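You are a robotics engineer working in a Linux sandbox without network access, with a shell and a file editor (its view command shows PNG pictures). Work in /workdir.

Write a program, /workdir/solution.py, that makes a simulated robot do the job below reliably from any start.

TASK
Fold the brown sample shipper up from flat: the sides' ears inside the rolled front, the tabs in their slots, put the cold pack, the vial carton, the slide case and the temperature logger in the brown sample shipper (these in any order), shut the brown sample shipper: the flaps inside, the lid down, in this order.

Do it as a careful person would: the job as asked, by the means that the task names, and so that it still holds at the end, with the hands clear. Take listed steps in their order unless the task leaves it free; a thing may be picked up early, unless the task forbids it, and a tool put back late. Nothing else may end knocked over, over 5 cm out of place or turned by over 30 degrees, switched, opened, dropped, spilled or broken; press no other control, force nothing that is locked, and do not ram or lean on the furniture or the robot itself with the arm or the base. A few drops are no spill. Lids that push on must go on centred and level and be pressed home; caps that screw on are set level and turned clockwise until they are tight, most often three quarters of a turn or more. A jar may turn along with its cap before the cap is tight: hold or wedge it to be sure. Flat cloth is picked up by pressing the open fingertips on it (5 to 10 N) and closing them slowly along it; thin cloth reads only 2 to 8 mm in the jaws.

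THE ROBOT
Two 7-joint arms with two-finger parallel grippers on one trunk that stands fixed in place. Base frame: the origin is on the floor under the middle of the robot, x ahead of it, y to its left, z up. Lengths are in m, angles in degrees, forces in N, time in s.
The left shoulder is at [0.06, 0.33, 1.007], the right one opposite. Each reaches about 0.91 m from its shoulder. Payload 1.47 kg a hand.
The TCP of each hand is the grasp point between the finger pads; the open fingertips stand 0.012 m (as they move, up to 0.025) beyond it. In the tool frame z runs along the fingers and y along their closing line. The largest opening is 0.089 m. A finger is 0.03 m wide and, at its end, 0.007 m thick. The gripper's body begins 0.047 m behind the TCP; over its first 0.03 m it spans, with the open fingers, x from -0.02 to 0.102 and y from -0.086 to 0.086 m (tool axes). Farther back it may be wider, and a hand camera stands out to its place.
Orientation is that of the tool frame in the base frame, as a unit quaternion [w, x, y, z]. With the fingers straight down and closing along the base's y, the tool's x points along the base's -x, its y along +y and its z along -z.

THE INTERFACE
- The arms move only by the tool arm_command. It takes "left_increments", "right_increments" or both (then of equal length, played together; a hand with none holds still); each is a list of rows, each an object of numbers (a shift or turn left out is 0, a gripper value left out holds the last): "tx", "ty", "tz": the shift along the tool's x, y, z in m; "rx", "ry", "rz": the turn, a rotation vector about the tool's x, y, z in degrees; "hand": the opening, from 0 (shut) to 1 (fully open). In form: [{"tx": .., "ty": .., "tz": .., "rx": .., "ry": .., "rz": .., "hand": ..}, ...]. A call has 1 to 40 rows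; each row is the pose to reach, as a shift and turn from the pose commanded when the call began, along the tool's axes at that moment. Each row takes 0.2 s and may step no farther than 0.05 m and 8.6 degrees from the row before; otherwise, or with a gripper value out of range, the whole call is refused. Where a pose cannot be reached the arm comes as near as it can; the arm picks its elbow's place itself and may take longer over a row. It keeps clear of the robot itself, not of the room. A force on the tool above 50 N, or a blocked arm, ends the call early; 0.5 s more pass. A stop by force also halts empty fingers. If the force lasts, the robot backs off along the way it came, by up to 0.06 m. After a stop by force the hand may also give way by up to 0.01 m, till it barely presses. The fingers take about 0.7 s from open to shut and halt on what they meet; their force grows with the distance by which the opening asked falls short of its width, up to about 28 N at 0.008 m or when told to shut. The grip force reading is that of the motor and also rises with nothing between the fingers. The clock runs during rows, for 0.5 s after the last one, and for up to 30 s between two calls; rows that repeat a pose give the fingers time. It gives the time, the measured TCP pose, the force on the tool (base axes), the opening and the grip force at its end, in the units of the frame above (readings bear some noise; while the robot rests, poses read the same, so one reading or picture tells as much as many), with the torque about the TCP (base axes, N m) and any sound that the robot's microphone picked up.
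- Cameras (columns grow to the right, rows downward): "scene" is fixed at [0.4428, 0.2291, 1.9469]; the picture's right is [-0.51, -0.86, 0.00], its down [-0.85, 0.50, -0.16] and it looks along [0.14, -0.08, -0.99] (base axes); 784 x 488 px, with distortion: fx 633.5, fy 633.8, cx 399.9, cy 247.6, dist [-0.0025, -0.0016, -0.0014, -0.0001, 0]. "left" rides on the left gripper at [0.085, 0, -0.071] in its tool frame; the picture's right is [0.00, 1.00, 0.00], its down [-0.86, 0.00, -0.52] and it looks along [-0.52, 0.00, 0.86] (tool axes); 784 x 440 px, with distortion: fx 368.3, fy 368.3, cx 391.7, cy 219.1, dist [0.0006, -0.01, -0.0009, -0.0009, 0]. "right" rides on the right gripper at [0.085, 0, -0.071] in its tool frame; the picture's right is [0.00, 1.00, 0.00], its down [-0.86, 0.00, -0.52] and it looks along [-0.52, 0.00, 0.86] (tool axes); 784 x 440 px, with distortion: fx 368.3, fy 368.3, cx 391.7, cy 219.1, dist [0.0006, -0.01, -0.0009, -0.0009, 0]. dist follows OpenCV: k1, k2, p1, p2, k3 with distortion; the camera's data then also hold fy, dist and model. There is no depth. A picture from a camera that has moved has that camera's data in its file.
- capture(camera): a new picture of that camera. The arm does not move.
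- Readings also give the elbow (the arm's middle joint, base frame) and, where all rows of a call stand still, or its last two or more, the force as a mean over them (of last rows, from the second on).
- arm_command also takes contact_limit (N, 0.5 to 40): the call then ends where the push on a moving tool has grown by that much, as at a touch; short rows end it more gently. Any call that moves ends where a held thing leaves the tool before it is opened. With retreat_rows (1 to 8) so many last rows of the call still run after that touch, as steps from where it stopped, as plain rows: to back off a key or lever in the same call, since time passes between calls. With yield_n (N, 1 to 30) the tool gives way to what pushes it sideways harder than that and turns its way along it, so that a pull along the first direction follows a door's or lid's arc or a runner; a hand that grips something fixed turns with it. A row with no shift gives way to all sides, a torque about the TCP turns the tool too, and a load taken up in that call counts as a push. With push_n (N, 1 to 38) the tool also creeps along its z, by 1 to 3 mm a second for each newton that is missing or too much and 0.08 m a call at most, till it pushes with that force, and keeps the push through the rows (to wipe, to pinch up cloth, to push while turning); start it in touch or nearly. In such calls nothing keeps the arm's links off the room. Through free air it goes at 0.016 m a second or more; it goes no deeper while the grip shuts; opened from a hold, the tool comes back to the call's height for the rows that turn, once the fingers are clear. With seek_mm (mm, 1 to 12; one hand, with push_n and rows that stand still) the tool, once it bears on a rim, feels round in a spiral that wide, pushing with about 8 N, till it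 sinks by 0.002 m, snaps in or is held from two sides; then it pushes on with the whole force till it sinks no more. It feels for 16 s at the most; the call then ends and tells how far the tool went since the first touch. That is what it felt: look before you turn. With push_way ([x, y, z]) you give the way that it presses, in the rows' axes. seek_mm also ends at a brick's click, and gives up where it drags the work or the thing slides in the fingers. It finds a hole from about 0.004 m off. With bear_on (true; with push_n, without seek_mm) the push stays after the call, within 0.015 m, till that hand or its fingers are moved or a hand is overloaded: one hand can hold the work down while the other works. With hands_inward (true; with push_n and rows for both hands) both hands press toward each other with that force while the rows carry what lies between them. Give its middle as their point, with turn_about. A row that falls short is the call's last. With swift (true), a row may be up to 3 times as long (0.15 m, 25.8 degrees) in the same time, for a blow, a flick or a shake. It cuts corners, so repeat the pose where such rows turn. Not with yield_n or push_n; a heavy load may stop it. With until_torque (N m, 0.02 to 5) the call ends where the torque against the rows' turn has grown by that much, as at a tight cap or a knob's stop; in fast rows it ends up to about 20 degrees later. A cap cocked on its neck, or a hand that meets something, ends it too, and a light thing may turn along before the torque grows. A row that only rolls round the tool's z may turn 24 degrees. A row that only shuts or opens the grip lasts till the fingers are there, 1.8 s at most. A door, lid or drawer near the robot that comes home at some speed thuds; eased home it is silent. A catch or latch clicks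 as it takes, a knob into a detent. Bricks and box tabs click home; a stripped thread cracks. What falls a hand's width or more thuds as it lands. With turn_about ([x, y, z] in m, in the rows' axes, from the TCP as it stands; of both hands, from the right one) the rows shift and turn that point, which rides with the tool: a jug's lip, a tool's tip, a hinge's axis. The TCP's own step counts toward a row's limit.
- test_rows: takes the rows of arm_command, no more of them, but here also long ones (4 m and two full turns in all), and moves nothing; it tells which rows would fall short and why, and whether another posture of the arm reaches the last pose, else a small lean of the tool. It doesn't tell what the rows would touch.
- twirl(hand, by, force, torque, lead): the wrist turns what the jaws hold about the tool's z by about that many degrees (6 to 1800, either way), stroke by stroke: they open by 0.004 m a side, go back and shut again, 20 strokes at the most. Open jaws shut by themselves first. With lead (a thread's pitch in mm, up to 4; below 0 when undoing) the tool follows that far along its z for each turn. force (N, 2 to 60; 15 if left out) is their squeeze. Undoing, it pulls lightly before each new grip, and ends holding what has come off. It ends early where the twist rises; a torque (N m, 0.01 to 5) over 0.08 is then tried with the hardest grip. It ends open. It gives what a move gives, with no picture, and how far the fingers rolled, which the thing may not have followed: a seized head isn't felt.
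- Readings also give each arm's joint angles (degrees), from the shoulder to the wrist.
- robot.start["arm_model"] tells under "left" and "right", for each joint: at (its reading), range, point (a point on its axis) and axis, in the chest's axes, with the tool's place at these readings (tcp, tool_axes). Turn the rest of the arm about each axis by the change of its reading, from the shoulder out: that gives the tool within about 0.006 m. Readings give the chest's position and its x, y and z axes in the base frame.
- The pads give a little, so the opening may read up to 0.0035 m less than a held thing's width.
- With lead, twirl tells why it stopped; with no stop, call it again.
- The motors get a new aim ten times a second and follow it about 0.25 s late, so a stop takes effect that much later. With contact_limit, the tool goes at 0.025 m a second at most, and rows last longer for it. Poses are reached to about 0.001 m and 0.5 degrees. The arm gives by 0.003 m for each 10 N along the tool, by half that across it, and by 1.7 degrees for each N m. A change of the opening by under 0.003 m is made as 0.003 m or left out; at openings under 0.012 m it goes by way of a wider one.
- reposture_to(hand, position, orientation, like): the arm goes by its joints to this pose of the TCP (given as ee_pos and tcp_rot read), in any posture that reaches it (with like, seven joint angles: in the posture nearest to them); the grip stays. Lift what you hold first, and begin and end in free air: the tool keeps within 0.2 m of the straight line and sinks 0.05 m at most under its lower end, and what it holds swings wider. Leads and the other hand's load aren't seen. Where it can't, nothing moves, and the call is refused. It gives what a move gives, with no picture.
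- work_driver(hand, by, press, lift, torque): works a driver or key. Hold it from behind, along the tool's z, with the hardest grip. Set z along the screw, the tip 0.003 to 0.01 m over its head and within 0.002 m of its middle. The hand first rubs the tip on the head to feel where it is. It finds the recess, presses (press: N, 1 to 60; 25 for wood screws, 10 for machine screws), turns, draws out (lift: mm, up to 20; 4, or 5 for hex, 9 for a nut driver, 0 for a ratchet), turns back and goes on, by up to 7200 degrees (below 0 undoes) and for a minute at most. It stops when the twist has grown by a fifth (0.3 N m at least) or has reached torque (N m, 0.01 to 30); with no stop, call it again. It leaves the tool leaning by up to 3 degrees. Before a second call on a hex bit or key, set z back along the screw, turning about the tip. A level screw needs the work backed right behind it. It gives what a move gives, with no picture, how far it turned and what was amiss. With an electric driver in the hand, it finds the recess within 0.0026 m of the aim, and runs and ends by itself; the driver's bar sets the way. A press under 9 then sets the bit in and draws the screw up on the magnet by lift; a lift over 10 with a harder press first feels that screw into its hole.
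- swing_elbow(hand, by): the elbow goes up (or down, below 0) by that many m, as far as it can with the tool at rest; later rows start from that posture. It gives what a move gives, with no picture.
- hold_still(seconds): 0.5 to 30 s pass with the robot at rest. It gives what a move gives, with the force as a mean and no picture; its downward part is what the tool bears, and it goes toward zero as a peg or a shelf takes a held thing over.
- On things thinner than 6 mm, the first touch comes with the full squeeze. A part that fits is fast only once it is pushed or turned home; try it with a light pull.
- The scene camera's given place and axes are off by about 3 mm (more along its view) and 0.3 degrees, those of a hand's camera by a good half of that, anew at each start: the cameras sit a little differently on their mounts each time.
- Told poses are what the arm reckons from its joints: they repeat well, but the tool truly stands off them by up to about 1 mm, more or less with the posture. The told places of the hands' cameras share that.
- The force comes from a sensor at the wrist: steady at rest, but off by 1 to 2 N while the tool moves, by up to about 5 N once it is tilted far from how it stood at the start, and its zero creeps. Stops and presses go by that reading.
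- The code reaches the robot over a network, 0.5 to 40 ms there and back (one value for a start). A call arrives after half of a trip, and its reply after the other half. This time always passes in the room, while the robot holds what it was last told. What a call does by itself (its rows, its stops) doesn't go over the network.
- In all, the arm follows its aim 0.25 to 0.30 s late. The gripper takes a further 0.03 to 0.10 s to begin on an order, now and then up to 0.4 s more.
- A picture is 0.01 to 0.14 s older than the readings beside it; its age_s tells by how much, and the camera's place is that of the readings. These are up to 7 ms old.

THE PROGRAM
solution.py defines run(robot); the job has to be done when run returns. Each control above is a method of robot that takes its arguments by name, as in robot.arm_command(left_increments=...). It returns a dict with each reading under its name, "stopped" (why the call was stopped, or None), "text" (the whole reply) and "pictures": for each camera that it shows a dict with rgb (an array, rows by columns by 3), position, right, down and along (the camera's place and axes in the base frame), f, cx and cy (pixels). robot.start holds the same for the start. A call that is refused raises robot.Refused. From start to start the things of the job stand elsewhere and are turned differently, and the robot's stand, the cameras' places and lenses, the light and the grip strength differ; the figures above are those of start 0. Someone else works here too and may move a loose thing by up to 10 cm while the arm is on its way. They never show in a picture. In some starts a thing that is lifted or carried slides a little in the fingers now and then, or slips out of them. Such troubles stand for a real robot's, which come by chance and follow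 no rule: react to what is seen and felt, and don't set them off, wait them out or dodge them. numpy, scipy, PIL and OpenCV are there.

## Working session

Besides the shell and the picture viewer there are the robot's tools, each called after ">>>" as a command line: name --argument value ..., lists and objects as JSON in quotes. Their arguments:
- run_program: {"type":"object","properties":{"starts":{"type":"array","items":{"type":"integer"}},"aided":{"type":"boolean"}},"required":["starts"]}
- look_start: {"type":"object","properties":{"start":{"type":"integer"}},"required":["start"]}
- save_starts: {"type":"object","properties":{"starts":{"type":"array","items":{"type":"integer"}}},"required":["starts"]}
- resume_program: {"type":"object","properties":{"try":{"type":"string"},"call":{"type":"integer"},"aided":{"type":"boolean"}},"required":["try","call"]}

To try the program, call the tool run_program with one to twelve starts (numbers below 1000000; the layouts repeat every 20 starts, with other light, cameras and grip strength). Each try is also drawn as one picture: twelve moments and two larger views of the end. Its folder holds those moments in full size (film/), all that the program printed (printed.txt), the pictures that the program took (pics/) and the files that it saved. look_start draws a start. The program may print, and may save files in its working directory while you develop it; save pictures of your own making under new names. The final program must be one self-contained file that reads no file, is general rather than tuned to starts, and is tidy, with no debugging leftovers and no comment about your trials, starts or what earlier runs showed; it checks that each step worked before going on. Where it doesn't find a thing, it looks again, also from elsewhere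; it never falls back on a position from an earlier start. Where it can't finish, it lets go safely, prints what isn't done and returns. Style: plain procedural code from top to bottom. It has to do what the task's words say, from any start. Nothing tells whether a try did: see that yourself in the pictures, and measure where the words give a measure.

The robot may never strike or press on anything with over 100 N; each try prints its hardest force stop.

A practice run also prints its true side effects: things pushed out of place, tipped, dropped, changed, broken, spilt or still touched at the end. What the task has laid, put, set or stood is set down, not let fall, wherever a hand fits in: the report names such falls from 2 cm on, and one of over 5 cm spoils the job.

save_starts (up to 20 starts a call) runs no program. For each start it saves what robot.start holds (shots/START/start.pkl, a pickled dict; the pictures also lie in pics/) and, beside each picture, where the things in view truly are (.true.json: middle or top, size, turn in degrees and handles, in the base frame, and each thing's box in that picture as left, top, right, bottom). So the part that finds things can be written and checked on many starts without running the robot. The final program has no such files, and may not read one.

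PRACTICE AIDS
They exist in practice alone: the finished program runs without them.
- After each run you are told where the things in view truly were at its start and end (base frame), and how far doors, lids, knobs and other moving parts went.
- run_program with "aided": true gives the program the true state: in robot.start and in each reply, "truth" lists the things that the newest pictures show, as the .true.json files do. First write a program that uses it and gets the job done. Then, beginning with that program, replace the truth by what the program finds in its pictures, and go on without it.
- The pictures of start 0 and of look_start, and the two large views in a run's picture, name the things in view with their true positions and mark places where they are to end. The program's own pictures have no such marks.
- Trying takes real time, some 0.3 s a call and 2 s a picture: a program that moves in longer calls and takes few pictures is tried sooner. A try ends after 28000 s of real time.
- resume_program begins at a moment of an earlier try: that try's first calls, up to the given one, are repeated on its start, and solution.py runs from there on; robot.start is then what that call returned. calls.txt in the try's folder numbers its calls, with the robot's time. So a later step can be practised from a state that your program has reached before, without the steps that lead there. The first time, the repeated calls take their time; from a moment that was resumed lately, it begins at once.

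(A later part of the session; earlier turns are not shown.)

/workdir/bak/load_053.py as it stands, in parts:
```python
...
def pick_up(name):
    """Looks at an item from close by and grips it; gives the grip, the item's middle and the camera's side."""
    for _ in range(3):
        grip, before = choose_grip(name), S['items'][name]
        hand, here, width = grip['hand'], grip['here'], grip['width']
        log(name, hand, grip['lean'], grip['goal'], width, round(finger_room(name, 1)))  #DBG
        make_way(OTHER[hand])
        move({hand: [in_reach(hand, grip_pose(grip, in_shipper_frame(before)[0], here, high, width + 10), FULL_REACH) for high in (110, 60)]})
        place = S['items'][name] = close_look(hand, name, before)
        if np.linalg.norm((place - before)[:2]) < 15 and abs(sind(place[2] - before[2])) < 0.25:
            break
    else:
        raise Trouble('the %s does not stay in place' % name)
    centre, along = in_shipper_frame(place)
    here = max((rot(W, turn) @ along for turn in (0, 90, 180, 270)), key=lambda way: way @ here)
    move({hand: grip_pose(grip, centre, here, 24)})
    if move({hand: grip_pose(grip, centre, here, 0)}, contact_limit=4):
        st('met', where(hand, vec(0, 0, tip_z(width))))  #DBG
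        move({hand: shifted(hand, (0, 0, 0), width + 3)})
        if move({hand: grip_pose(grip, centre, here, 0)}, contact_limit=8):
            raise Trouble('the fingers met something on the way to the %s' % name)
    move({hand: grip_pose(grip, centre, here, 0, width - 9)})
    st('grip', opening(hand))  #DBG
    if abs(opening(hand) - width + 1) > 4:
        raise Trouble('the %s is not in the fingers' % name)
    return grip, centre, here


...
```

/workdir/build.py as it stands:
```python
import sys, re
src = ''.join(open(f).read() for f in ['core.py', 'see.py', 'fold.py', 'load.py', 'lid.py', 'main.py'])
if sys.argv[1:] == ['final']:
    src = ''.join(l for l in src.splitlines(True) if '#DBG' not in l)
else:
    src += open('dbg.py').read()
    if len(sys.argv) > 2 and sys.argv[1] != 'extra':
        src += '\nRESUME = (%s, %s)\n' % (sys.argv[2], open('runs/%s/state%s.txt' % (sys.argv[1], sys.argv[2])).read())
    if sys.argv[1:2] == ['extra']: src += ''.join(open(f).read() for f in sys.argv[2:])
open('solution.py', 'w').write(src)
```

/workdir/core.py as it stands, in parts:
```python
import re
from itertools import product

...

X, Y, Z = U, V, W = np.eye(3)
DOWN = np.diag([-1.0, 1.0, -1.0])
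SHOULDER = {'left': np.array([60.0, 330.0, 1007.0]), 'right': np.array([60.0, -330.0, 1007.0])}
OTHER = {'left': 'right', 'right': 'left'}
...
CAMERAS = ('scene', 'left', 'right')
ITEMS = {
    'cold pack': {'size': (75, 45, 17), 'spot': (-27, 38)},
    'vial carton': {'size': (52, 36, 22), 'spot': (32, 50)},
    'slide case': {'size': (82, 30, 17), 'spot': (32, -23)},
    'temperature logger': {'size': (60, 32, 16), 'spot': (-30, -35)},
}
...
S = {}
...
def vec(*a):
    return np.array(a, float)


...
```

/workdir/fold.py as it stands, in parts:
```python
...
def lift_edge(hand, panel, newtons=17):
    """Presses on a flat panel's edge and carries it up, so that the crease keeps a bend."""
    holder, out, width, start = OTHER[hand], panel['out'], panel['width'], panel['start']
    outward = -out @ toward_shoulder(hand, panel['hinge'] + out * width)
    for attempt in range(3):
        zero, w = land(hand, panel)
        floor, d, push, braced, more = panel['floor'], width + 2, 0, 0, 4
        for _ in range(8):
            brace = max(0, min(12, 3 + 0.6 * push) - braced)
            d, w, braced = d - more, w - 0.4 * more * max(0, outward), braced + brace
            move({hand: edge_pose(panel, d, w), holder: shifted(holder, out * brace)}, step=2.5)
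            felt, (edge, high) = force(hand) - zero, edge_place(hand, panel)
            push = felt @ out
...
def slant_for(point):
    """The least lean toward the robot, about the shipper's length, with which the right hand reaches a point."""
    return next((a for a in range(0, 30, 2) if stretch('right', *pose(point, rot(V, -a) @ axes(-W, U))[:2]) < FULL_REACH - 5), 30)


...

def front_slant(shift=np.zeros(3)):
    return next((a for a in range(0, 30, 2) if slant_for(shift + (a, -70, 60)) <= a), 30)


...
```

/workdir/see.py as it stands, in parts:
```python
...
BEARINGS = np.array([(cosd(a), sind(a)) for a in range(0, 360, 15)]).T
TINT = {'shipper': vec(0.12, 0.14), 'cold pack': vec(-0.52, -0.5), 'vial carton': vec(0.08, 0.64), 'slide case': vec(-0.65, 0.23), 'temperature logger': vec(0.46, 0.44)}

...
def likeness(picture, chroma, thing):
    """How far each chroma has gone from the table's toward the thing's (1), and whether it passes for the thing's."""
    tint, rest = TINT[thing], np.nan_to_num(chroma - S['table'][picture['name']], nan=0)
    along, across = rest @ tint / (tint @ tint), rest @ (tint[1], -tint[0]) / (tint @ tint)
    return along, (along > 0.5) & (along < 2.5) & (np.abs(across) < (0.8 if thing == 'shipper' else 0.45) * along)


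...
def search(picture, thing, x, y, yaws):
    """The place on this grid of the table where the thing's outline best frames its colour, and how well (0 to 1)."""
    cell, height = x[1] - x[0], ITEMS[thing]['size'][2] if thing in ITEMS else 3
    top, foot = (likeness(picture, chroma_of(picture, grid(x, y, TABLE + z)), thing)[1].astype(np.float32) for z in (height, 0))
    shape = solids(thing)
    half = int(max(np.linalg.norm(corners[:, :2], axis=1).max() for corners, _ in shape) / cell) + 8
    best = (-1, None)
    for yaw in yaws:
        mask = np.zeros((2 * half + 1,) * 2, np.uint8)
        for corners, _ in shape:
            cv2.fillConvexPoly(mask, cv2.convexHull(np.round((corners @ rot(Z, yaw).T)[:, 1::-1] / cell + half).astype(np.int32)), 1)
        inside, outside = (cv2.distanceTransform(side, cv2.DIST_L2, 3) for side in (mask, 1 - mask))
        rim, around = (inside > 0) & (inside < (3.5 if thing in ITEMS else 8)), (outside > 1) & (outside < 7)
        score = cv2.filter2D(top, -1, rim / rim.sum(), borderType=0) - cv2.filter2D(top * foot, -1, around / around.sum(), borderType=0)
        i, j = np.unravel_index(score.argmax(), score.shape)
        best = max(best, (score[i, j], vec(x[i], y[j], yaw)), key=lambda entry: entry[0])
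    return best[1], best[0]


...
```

```bash
cd /workdir && cat main.py dbg.py x3.py; cat tr.sh ll.sh
```

```text
def clear_hands():
    """Sets down or lets go of what the fingers hold and takes both hands away."""
    for hand in ('right', 'left'):
        try:
            p, R = measured(hand)
            if S['reading'][hand + '_gripper_force'] > 5 and opening(hand) > 1:
                if hand == S['carrier']:
                    move({hand: (vec(p[0], p[1], TABLE + 20), R, None)}, contact_limit=3)
                p, R = measured(hand)
                move({hand: (p, R, opening(hand) + 12)})
            if p[2] < 1020:
                move({hand: in_reach(hand, (p - 70 * R[:, 2], R, None), FULL_REACH)}, step=15)
            park(hand)
        except (Trouble, S['robot'].Refused) as trouble:
            print('The %s hand did not get clear: %s.' % (hand, trouble))
    S['carrier'] = None


def succeeds(step):
    """Does a step and looks at the outcome; after trouble it looks anew and tries again."""
    before = dict(S['folds'])
    for attempt in range(12 if step is load_items else 4):
        try:
            if attempt and step is not find_shipper:
                rest()
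                look()
            step()
            rest()
            if shipper_found():
                return True
            S['folds'] = {name: tuple({*angles, *before.get(name, (0,))}) for name, angles in S['folds'].items()}
            print('Trouble: the shipper does not look as it should.')
        except (Trouble, S['robot'].Refused) as trouble:
            print('Trouble: %s.' % trouble)
            log('TROUBLE', trouble, [(k, S['reading'][k]) for k in S['reading'] if 'joint a' in k or 'ee_pos' in k]); st('end')  #DBG
            clear_hands()
    return False


def run(robot):
    S.clear()
    S.update(robot=robot, reading=robot.start, clicks=0, carries=0, carrier=None, folds={}, loaded=[], askew={}, table={}, mount={camera: np.zeros(6) for camera in CAMERAS})
    S['aim'] = {hand: measured(hand) for hand in OTHER}
    steps = [
        ('find the blank', find_shipper),
        ('raise the far side', raise_far_side),
        ('raise the near side and bend the back ears in', raise_near_side),
        ('bend the front ears in and crease the front', curl_front),
        ('bring the front within reach', draw_nearer),
        ('roll the front and seat its tabs', lock_front),
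        ('put the items in', load_items),
        ('make room for the lid', slide_for_creases),
        ('crease the near wing', crease_near_wing),
        ('crease the far wing', crease_far_wing),
        ('crease the flap', crease_flap),
        ('make room for the hands', slide_for_shutting),
        ('tuck the flaps in and shut the lid', shut_lid),
    ]
    first = begin(robot)  #DBG
    for number, (what, step) in enumerate(steps):
        if number < first: continue  #DBG
        mark(number, what)  #DBG
        if not succeeds(step):
            print('Not done: %s.' % '; '.join(what for what, _ in steps[number:]))
            return
    wait(10); look(); st('end')  #DBG
    print('The shipper is folded, loaded and shut.')
import json, pickle, time
np.set_printoptions(precision=1, suppress=True, linewidth=200)
SHORT = {'left side':'LS','right side':'RS','left front ear':'LFe','right front ear':'RFe','left back ear':'LBe','right back ear':'RBe','front wall':'FW','wall top':'WT','inner wall':'IW','back wall':'BW','lid':'LID','left lid wing':'LW','right lid wing':'RW','lid flap':'FL'}
TR = {}
RESUME = None
def log(*a):
    with open('log.txt', 'a') as f: print(*a, file=f)
def note(r):
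    t = r.get('truth')
    if t:
        for th in (t['things'] if isinstance(t, dict) else t): TR[th['name']] = dict(th, t=S['reading']['t'])
def heard(r, ways, options):
    known = ('stops so far', 'stopped', 'text', 't', 'pictures', 'truth', 'chest position', 'chest axes')
    extra = {k: r[k] for k in r if k not in known and not k.startswith(('left_', 'right_')) and 'joints allow' not in k}
    if extra and not all(k.startswith('stopped in row') for k in extra): log('   EXTRA', r['t'], extra)
    if r['stopped'] and ('contact_limit' not in options or 'left the' in r['stopped']): log('   STOP', r['stopped'][:90])
    note(r)
    with open('log.jsonl', 'a') as f:
        f.write(json.dumps({k: r[k] for k in r if k.startswith(('left_', 'right_')) or k == 't'} | {'aim_' + h: [S['aim'][h][0].tolist(), S['aim'][h][1].tolist()] for h in OTHER}) + '\n')
def st(*tag):
    if 'turn' not in S: return
    now = S['reading']['t']
    a = {n[21:]: t for n, t in TR.items() if 'shipper' in n and 'now' in t}
    t = TR.get('brown sample shipper')
    d = (np.round(to_box(np.array(t['centre']) * 1000)), round(t['yaw'] - S['place'][2], 1), t['tilt']) if t else ()
    old = S.setdefault('shown', {})
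    new = {k: round(a[k]['now']) for k in SHORT if k in a and (abs(a[k]['now'] - old.get(k, 0)) > 1.5 or tag == ('end',))}
    old.update(new)
    short = lambda v: '(' + ' '.join('%.0f' % x for x in v) + ')'
    log('%5.1f' % now, *tag, 'L' + short(force('left')), 'R' + short(force('right')), ' '.join('%s=%d%s' % (SHORT[k], new[k], '' if a[k]['t'] >= now - 0.01 else '?') for k in new), *(('|', short(d[0][:2]), d[1], d[2] or '') if d and (np.abs(d[0][:2]).max() > 2.5 or abs(d[1]) > 1.2 or d[2]) else ()))
def seen(tag, support):
    t = TR.get('brown sample shipper')
    log('   %s' % tag, S['place'], 'err', (S['place'] - (t['centre'][0] * 1000, t['centre'][1] * 1000, t['yaw'])) if t else '', 'n', support, [len(e[1]) for e in S['edges']], 'stray', S['strays'], 'call', S['robot'].calls)
def seen_item(name, place, score, support):
    t = TR.get(name); d = ''
    if t: d = place - (t['centre'][0] * 1000, t['centre'][1] * 1000, t['yaw']); d[2] = (d[2] + 90) % 180 - 90; d = (d, t['centre'][2], t['tilt'])
    log('   item', name, in_shipper_frame(place)[0][:2], 'err', d, round(score, 2), support, 'call', S['robot'].calls)
class Counted:
    def __init__(self, robot): self.robot, self.calls, self.start, self.Refused = robot, 0, robot.start, robot.Refused
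    def __getattr__(self, name):
        def call(**k):
            self.calls += 1
            if self.calls > 1100: log('TOO LONG'); raise SystemExit
            r = getattr(self.robot, name)(**k)
            if name == 'capture': note(r)
            return r
        return call
def mark(number, what):
    log('=====', number, what, S['reading']['t'], 'call', S['robot'].calls)
    with open('state%d.txt' % number, 'w') as f: f.write(repr(pickle.dumps({k: S[k] for k in ('folds', 'loaded', 'table', 'mount', 'place', 'home') if k in S} | {'calls': S['robot'].calls})))
def begin(robot):
    S['robot'] = Counted(robot); note(robot.start)
    if not RESUME: return 0
    S.update(pickle.loads(RESUME[1])); S['robot'].calls = S.pop('calls'); set_place(S['place']); look()
    return RESUME[0]
def surveyed(name, middle, frame):
    t = TR.get(name)
    log('   survey', name, to_box(middle), 'up', np.round(S['turn'].T @ frame[:, 2] * np.sign(frame[2, 2]), 2).tolist(), 'tilt %.0f' % np.degrees(np.arccos(abs(frame[2, 2]))), 'true tilt', t['tilt'], 'err', middle - np.array(t['centre']) * 1000, S['costs'], 'call', S['robot'].calls)

real_lower, real_begin, real_slide = lower_item, begin, slide_for_creases
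DROPS = {}
def begin(robot):
    global RNG
    RNG = np.random.default_rng(int(abs(sum(robot.start['left_ee_pos']) + robot.start['pictures']['scene']['position'][0]) * 1e4))
    return real_begin(robot)
def lower_item(grip, name, way):
    if grip['to'][0][2] > 0 and grip['from'][0][1] < -120 and name not in DROPS and RNG.random() < 0.6:
        DROPS[name] = 1
        v = RNG.uniform(-120, -55)
        grip['drop'] = (vec(grip['to'][0][0], v, 0),) + grip['to'][1:]
        log('EMULATED DROP', name, round(v))
        move({grip['hand']: way[:-1] + [grip_pose(grip, 'drop', 52)]}, carrying=True)
        move({grip['hand']: shifted(grip['hand'], (0, 8, 0), grip['width'] + 5)})
        wait(0.5); t = TR[name]; log('   fell to', to_box(np.array(t['centre']) * 1000), 'tilt', t['tilt'])
        raise Trouble('emulated')
    return real_lower(grip, name, way)
def slide_for_creases():
    for n in ITEMS: t = TR[n]; log('final', n, to_box(np.array(t['centre']) * 1000), t['tilt'], t['yaw'])
    real_slide()
# usage: tr.sh RUN [before]
for d in runs/$1_start*; do echo "######## $d"; grep -v "held thing left\|unwound\|^search\|stopped in row.*contact\|heard" $d/log.txt | grep -B${2:-2} "TROUBLE\|STOP\|NO LABEL\|look failed" | sed -e "s/(1 is at the shoulder)//; s/'\([a-z]*\)_ee_pos', /\1 /g; s/'[a-z]*_joint angles', //g; s/out of reach, approached as far as the arm can//" | cut -c1-250 | head -${3:-24}; done
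grep -v -e '^search' -e '^   look' -e ' end L' -e unwound -e ' over ' -e ' grip ' runs/$1/log.txt | grep -v -e '^   item.* 0) [0-9.]* \[' | sed -e 's/array(//g; s/np.float64//g; s/\[(.left_ee.*//; s/  */ /g; s/L(.*//; s/\([0-9]\.[0-9]\)[0-9]\{5,\}/\1/g; s/call [0-9]*//; s/\[ /[/g; s/\. *,/,/g; s/[][()]//g; s/,//g; s/ item.*NO LABEL/NOLABEL/' | grep -v NOLABEL | cut -c1-140 | head -${2:-60}
```

```bash
cd /workdir && sh tr.sh 058 1 14 | cut -c1-200; python3 post.py 058; grep -h "^final" runs/058_start*/log.txt | head -30
```

```text
######## runs/058_start100
   fell to [-27.6 -67.5  33. ] tilt 58
TROUBLE emulated [(left [0.5321, 0.196, 0.9355]), ([30.3, 3.7, -22.5, 120.5, 26.1, 55.2, -95.2]), (right [0.3002, -0.4705, 1.1287]), ([24.8, -47.2, -30.5, 120.9, -22.0, 101.3, -131.4])]
--
temperature logger left (array([-24.9, -85.9,   0. ]), array([-0.8, -0.7,  0. ]), 0) (array([   0., -150.,    0.]), array([-0., -1., -0.]), np.float64(0.0)) 60 -9
   item temperature logger [-14.9 -50.2] err (array([11.2, 17.7, 70. ]), 0.883, 58) 0.45 NO LABEL call 283
--
temperature logger left (array([-26.7, -56.9,  21.2]), array([0., 1., 0.]), -10) (array([   0., -150.,    0.]), array([0., 1., 0.]), np.float64(45.0)) 32 -3
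   item temperature logger [ 13.  -93.5] err (array([ 40.2, -24.8, -86. ]), 0.883, 58) 0.77 NO LABEL call 295
--
   fell to [-28.4 -47.5  40. ] tilt 21
TROUBLE emulated [(left [0.5344, 0.1762, 0.93]), ([25.1, 7.5, -7.4, 114.2, 1.1, 58.3, -70.8]), (right [0.2997, -0.4701, 1.1297]), ([24.6, -47.6, -30.1, 121.1, -22.2, 101.2, -131.2])]
--
cold pack left (array([  0.7, -59.7,   0. ]), array([-1. , -0.2,  0. ]), 0) (array([   0., -150.,    0.]), array([-0., -1., -0.]), np.float64(0.0)) 75 -13
   item cold pack [-16.8 -44.1] err (array([11.3,  3.7,  4. ]), 0.89, 21) 0.82 NO LABEL call 358
######## runs/058_start103
   fell to [-30.  -66.8  33. ] tilt 57
TROUBLE emulated [(left [0.2998, 0.4697, 1.1301]), ([16.6, -44.3, -26.6, 121.4, -18.5, 99.3, -136.0]), (right [0.4226, 0.1575, 0.9326]), ([57.7, 28.5, -5.7, 84.3, 2.9, 67.3, -16.3])]
--
temperature logger right (array([-17.1, -59.6,   0. ]), array([-0.8,  0.6,  0. ]), 0) (array([-30., -35.,   3.]), array([0., 1., 0.]), np.float64(0.0)) 32 -8
   item temperature logger [-21.7 -76. ] err (array([  4.6, -11.7,  17. ]), 0.883, 57) 0.67 NO LABEL call 279
--
temperature logger right (array([-28.3, -56.3,  21. ]), array([ 0.,  1., -0.]), -5) (array([   0., -150.,    0.]), array([0., 1., 0.]), np.float64(45.0)) 32 -2
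   item temperature logger [-29.  -76.3] err (array([-2.3, -9.2, -1. ]), 0.883, 57) 0.65 NO LABEL call 291
######## runs/058_start104
   fell to [ 30.7 -74.1  42. ] tilt 59
TROUBLE emulated [(left [0.2997, 0.4699, 1.1303]), ([24.5, -47.7, -30.0, 121.2, -22.2, 101.1, -131.3]), (right [0.6688, 0.012, 0.9363]), ([33.4, 54.6, -29.1, 47.2, 48.4, 86.4, -99.7])]
--
slide case right (array([ 46.8, -82.9,   0. ]), array([ 0.9,  0.4, -0. ]), 10) (array([   0., -150.,    0.]), array([0., 1., 0.]), np.float64(10.0)) 82 -10
   item slide case [  1.9 -92.3] err (array([-20.2, -27.9, -37. ]), 0.892, 57) 0.67 NO LABEL call 272
--
slide case left (array([ 31.2, -64.5,  32.1]), array([ 0., -1., -0.]), 5) (array([   0., -150.,    0.]), array([0., 1., 0.]), np.float64(-15.0)) 30 -10
   item slide case [ 33.8 -45.1] err (array([ -6.1,  27.2, -13. ]), 0.892, 57) 0.39 NO LABEL call 287
--
492.3 grip 21.1 L(0 0 -0) R(0 1 -0) 
TROUBLE the slide case is not in the fingers [(left [0.6621, -0.0459, 0.8833]), ([39.2, 49.3, -16.1, 61.6, 20.8, 64.0, -50.4]), (right [0.2991, -0.4699, 1.1309]), ([32.4, -50.9, -32.8, 120.3, -25.7, 1
--
   fell to [ -29.2 -170.4    8. ] tilt 180
TROUBLE emulated [(left [0.3, 0.4693, 1.1303]), ([22.1, -46.1, -28.9, 121.0, -21.0, 100.8, -132.9]), (right [0.6172, -0.0133, 0.9297]), ([40.4, 37.1, -16.2, 72.3, 10.3, 71.9, -85.8])]
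######## runs/058_start105
   fell to [-27.1 -46.   11. ] tilt 0
TROUBLE emulated [(left [0.5097, 0.0637, 0.9313]), ([34.2, 11.8, -3.9, 108.5, 1.2, 59.6, -79.6]), (right [0.2999, -0.4703, 1.13]), ([24.3, -47.3, -30.0, 121.0, -22.1, 101.2, -131.5])]
--
   fell to [-29.8 -59.   30. ] tilt 45
TROUBLE emulated [(left [0.2984, 0.4702, 1.1279]), ([13.8, -43.8, -25.6, 122.0, -17.3, 98.5, -137.9]), (right [0.5045, 0.06, 0.9316]), ([60.5, 26.9, -24.2, 89.3, 11.7, 66.3, -36.3])]
--
temperature logger right (array([ -7.9, -70.4,   0. ]), array([-0.6,  0.8,  0. ]), 0) (array([-30., -35.,   3.]), array([0., 1., 0.]), np.float64(0.0)) 32 -8
   item temperature logger [-24.2 -65. ] err (array([ 3.1, -7.7, 14. ]), 0.88, 45) 0.65 NO LABEL call 300
--
temperature logger right (array([-27.9, -48.5,  20.8]), array([0., 1., 0.]), 0) (array([   0., -150.,    0.]), array([0., 1., 0.]), np.float64(45.0)) 32 4
   item temperature logger [-30.3 -65.7] err (array([-2.9, -6.3, -4. ]), 0.88, 45) 0.71 NO LABEL call 312
--
   fell to [ 31.9 -73.9  42. ] tilt 57
TROUBLE emulated [(left [0.2997, 0.4701, 1.1295]), ([14.5, -43.8, -25.7, 121.7, -17.8, 98.6, -137.4]), (right [0.5555, 0.0193, 0.9319]), ([49.0, 29.2, -17.9, 84.6, 9.2, 67.6, -40.6])]
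######## runs/058_start106
   fell to [  28.2 -130.    26. ] tilt 90
TROUBLE emulated [(left [0.5394, 0.0048, 0.9303]), ([39.4, 22.9, -6.3, 93.0, 2.8, 64.3, -66.5]), (right [0.3002, -0.4689, 1.1309]), ([32.1, -50.3, -32.8, 120.1, -25.2, 104.0, -126.5])]
--
vial carton right (array([  31.8, -124.9,    0. ]), array([-0.7,  0.7,  0. ]), 0) (array([   0., -150.,    0.]), array([0., 1., 0.]), np.float64(0.0)) 52 -10
   item vial carton [  36.9 -137.7] err (array([ 7.3, -9.1, 88. ]), 0.876, 90) 0.8 NO LABEL call 315
--
vial carton right (array([  28.4, -129.7,   16.3]), array([-0.,  1.,  0.]), -15) (array([   0., -150.,    0.]), array([0., 1., 0.]), np.float64(45.0)) 36 16
   item vial carton [  27.3 -142.1] err (array([ -2.8, -11.9,  -2. ]), 0.876, 90) 0.92 NO LABEL call 327
--
vial carton left (array([  -0.6, -151.9,    0. ]), array([-0., -1., -0.]), 0) (array([32., 50.,  3.]), array([-0., -1., -0.]), np.float64(0.0)) 36 37
   item vial carton [  -0.1 -154.8] err (array([-0.8, -1.7, -2. ]), 0.861, 180) 0.95 NO LABEL call 354
--
551.2 down 36.0 [31.5 51.5  7.1] L(1 -0 1) R(-0 -0 -0) 
   item vial carton [32. 50.] err (array([0.4, 0.7, 3. ]), 0.864, 180) 0.97 NO LABEL call 372
######## runs/058_start120
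   fell to [-30.9 -26.4  11. ] tilt 180
TROUBLE emulated [(left [0.5325, 0.1872, 0.9347]), ([34.5, 4.7, -26.0, 119.6, 27.1, 55.9, -95.6]), (right [0.3002, -0.4702, 1.1298]), ([24.7, -47.6, -30.2, 121.1, -22.2, 101.2, -131.3])]
--
temperature logger left (array([-30.2, -27.1,   0. ]), array([ 0., -1., -0.]), 0) (array([-30., -35.,   3.]), array([-0., -1., -0.]), np.float64(0.0)) 32 2
   item temperature logger [-33.2 -27. ] err (array([-2.1, -0.5, -1. ]), 0.861, 180) 0.84 NO LABEL call 281
--
464.5 down 32.0 [-30.4 -35.6   4. ] L(-0 -0 0) R(1 -1 0) 
   item temperature logger [-31.5 -36.5] err (array([-1.2, -0.9, -1. ]), 0.861, 180) 0.87 NO LABEL call 299
--
496.5 grip 35.5 L(-0 -0 -0) R(0 -1 0) 
TROUBLE the cold pack is not in the fingers [(left [0.5317, -0.1244, 0.8778]), ([45.1, 41.6, -1.7, 72.1, 1.2, 66.2, -42.0]), (right [0.301, -0.4692, 1.1302]), ([24.9, -47.3, -30.1, 120.9, -22.1, 101.3
--
   fell to [ -26.6 -126.1   31. ] tilt 40
TROUBLE emulated [(left [0.5358, 0.159, 0.9336]), ([27.9, 5.8, -15.9, 118.3, 26.3, 54.2, -91.8]), (right [0.3006, -0.4694, 1.1304]), ([24.8, -47.3, -30.1, 120.9, -22.2, 101.3, -131.4])]
058_start100 [636. 652.] 
058_start103 [536. 602.] 
058_start104 [686. 452.] 1:138@73 9:147@787
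058_start105 [636. 502.] 
058_start106 [586. 502.] 
058_start120 [636. 652.] 
final cold pack [-27.4  38.6  11. ] 0 -88.0
final vial carton [33.  49.8 14. ] 0 92.0
final slide case [ 31.8 -23.2  11. ] 0 -88.0
final temperature logger [-29.5 -35.4  11. ] 0 -89.0
final cold pack [-27.5  36.8  11. ] 0 -112.0
final vial carton [31.6 48.2 14. ] 0 -112.0
final slide case [ 31.9 -20.9  11. ] 0 -112.0
final temperature logger [-28.7 -34.   11. ] 0 -112.0
final cold pack [-27.   37.8  11. ] 180 -70.0
final vial carton [30.5 50.2 14. ] 0 -70.0
final slide case [ 33.1 -23.   11. ] 0 110.0
final temperature logger [-30.1 -36.5  11. ] 0 110.0
final cold pack [-27.1  37.7  11. ] 0 -110.0
final vial carton [33.  50.6 14. ] 0 -110.0
final slide case [ 32.7 -22.8  11. ] 0 -110.0
final temperature logger [-29.1 -34.2  11. ] 0 -110.0
final cold pack [-28.7  40.2  11. ] 0 81.0
final vial carton [31.5 49.6 14. ] 180 81.0
final slide case [ 30.4 -21.4  11. ] 0 -99.0
final temperature logger [-30.2 -34.9  11. ] 0 -99.0
final cold pack [-26.1  38.1  11. ] 0 92.0
final vial carton [33.2 51.7 14. ] 0 91.0
final slide case [ 30.5 -24.2  11. ] 0 -89.0
final temperature logger [-29.8 -35.8  11. ] 180 91.0
```

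```bash
cd /workdir && python3 -m pyflakes --version; python3 -c "import pylint" ; python3 -c "import ruff"; ls
```

```text
an1.py
an2.py
an3.py
an4.py
an5.py
an6.py
bak
build.py
cl.py
cl2.py
cl3.py
cl4.py
close.pkl
core.py
dbg.py
dev.py
e1.py
e2.py
e3.py
e4.py
e5.py
e6.py
e7.py
e8.py
e9.py
fold.py
j1.py
j2.py
j3.py
jl.py
jt.py
lay.py
lib0.py
lib1.py
lid.py
ll.sh
load.py
main.py
mk2.sh
old
p1.py
pics
post.py
runs
see.py
sheet.py
shots
solution.py
start0
t1.py
t10.py
t2.py
t3.py
t4.py
t5.py
t6.py
t7.py
t8.py
t9.py
tr.sh
v
x1.py
x2.py
x3.py
python3.13: No module named pyflakes
Traceback (most recent call last):
  File "<string>", line 1, in <module>
    import pylint
ModuleNotFoundError: No module named 'pylint'
Traceback (most recent call last):
  File "<string>", line 1, in <module>
    import ruff
ModuleNotFoundError: No module named 'ruff'
```

```bash
cd /workdir && python3 - <<'E'
import re
def sub(f, a, b, n=1):
    s = open(f).read(); assert s.count(a) >= 1, (f, a); open(f, 'w').write(s.replace(a, b) if n == 0 else s.replace(a, b, n))
sub('see.py', """        inside, outside = (cv2.distanceTransform(side, cv2.DIST_L2, 3) for side in (mask, 1 - mask))
        rim, around = (inside > 0) & (inside < (3.5 if thing in ITEMS else 8)), (outside > 1) & (outside < 7)""",
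"""        within, beyond = (cv2.distanceTransform(side, cv2.DIST_L2, 3) for side in (mask, 1 - mask))
        rim, around = (within > 0) & (within < (3.5 if thing in ITEMS else 8)), (beyond > 1) & (beyond < 7)""")
sub('fold.py', """def front_slant(shift=np.zeros(3)):
    return next((a for a in range(0, 30, 2) if slant_for(shift + (a, -70, 60)) <= a), 30)""",
"""def front_slant(shift=0):
    \"\"\"The lean that the right hand needs to roll the front, were the shipper shifted by this much.\"\"\"
    return next((a for a in range(0, 30, 2) if slant_for(vec(a, -70, 60) + shift) <= a), 30)""")
sub('fold.py', "for attempt in range(3):", "for _ in range(3):", 0)
sub('core.py', "import re\n", '''"""Folds the sample shipper up from flat, loads the four items into it and shuts it.

Lengths are in mm, angles in degrees, forces in N. The shipper's frame lies on the table under the middle of its base:
u points to its far side, v to its lid and w up. S holds the robot, its last reading and what is known of the job.
"""
import re
''')
E
cat > chk.py <<'E'
import ast, builtins, sys, symtable
src = open('solution.py').read(); top = symtable.symtable(src, 's', 'exec')
G = {s.get_name() for s in top.get_symbols() if s.is_assigned() or s.is_imported() or s.is_namespace()}
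used = set()
def walk(t):
    for s in t.get_symbols():
        n = s.get_name()
        if s.is_global() and s.is_referenced():
            used.add(n)
            if n not in G and not hasattr(builtins, n): print('UNDEFINED', n, 'in', t.get_name())
        if t is not top and s.is_local() and n in G and n != '_': print('shadows', n, 'in', t.get_name())
        if t is not top and s.is_local() and not s.is_referenced() and n != '_' and not any(n in [x.get_name() for x in c.get_symbols()] for c in t.get_children()): print('unused local', n, 'in', t.get_name())
    for c in t.get_children(): walk(c)
walk(top)
print('unused globals', G - used - {'run'})
print('long lines', sum(len(l) > 140 for l in src.splitlines()), 'max', max(map(len, src.splitlines())), 'lines', len(src.splitlines()))
E
python3 build.py final && python3 chk.py && grep -n "#" solution.py; grep -n "S\['[a-z]*'\]" -o solution.py | cut -d: -f2 | sort | uniq -c
```

```text
shadows a in sind
shadows a in cosd
shadows a in vec
shadows a in unit
shadows a in between
unused local hand in rows_needed
shadows a in rows_needed
unused local .0 in genexpr
unused local leg in move
unused local .0 in genexpr
unused local .0 in genexpr
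unused local .0 in genexpr
unused local .0 in genexpr
shadows name in blank_panels
shadows name in solids
unused local hinge in solids
unused local out in solids
shadows a in solids
shadows rest in likeness
unused local .0 in genexpr
unused local .0 in genexpr
unused local .0 in genexpr
unused local ray in covered
unused local margin in covered
unused local .0 in genexpr
unused local thing in fit
shadows name in fit
unused local .0 in genexpr
shadows name in free_pose
unused local errors in free_pose
unused local .0 in genexpr
unused local .0 in genexpr
unused local middle in find_shipper
shadows a in lift_edge
shadows a in crease
shadows a in arc
shadows name in bend_ear
shadows a in bend_ear
shadows a in arc
shadows name in bent
shadows name in raise_panel
unused local .0 in genexpr
shadows a in genexpr
shadows a in chain
shadows a in roll_front
unused local corner in seat_tabs
unused local R in seat_tabs
unused local .0 in genexpr
shadows a in genexpr
shadows name in lock_front
unused local points in clearance
shadows name in clearance
shadows name in find_items
shadows name in survey
shadows name in close_look
unused local .0 in genexpr
shadows name in grip_point
unused local .0 in genexpr
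shadows name in finger_room
shadows name in free_table
unused local name in free_table
shadows name in plan_grip
unused local .0 in genexpr
unused local .0 in genexpr
shadows name in choose_grip
shadows name in pick_up
unused local .0 in genexpr
shadows name in check_grip
shadows name in lower_item
shadows name in carry
shadows name in load_items
shadows name in lambda
shadows a in lid_axes
shadows a in lid_pose
shadows a in straddle_pose
shadows a in far_wing_pose
unused local .0 in genexpr
shadows a in get_under_lid
unused local p in get_behind_lid
unused local R in get_behind_lid
shadows a in swing_lid
shadows a in tuck_wings
shadows a in both
shadows a in press_lid
shadows name in shut_lid
unused local before in succeeds
shadows name in succeeds
unused local .0 in genexpr
unused globals {'X', 'Y'}
long lines 12 max 173 lines 1350
566:# The way of the rolled front: the angles of its three creases, the finger's place on the inner wall, and its lean.
     12 S['aim']
     13 S['askew']
      4 S['carrier']
      3 S['carries']
      4 S['clicks']
     20 S['folds']
      2 S['home']
     10 S['items']
      5 S['loaded']
      4 S['mount']
      4 S['origin']
      3 S['pictures']
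     13 S['place']
      9 S['reading']
      7 S['robot']
      3 S['table']
     11 S['turn']
```

```bash
cd /workdir && python3 - <<'E'
def sub(f, a, b, n=1):
    s = open(f).read(); assert s.count(a) >= 1, (f, a); open(f, 'w').write(s.replace(a, b) if n == 0 else s.replace(a, b, n))
sub('core.py', "X, Y, Z = U, V, W = np.eye(3)\n", "U, V, W = np.eye(3)\nZ = W\n")
sub('see.py', """    tint, rest = TINT[thing], np.nan_to_num(chroma - S['table'][picture['name']], nan=0)
    along, across = rest @ tint / (tint @ tint), rest @ (tint[1], -tint[0]) / (tint @ tint)""",
"""    tint, change = TINT[thing], np.nan_to_num(chroma - S['table'][picture['name']], nan=0)
    along, across = change @ tint / (tint @ tint), change @ (tint[1], -tint[0]) / (tint @ tint)""")
sub('see.py', """TINT = {'shipper': vec(0.12, 0.14), 'cold pack': vec(-0.52, -0.5), 'vial carton': vec(0.08, 0.64), 'slide case': vec(-0.65, 0.23), 'temperature logger': vec(0.46, 0.44)}""",
"""# How each thing's chroma (log red/green, log green/blue) differs from the table's.
TINT = {
    'shipper': vec(0.12, 0.14), 'cold pack': vec(-0.52, -0.5), 'vial carton': vec(0.08, 0.64),
    'slide case': vec(-0.65, 0.23), 'temperature logger': vec(0.46, 0.44),
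}""")
sub('main.py', """    S.update(robot=robot, reading=robot.start, clicks=0, carries=0, carrier=None, folds={}, loaded=[], askew={}, table={}, mount={camera: np.zeros(6) for camera in CAMERAS})
""", """    S.update(robot=robot, reading=robot.start, clicks=0, carries=0, carrier=None, folds={}, loaded=[], askew={}, table={})
    S['mount'] = {camera: np.zeros(6) for camera in CAMERAS}
""")
E
grep -n "\bX\b\|\bY\b" core.py see.py fold.py load.py lid.py main.py dbg.py; python3 build.py final && python3 chk.py | grep -i "undef\|globals\|long"; cp solution.py bak/solution_059.py
```

```text
unused globals set()
long lines 10 max 167 lines 1356
```

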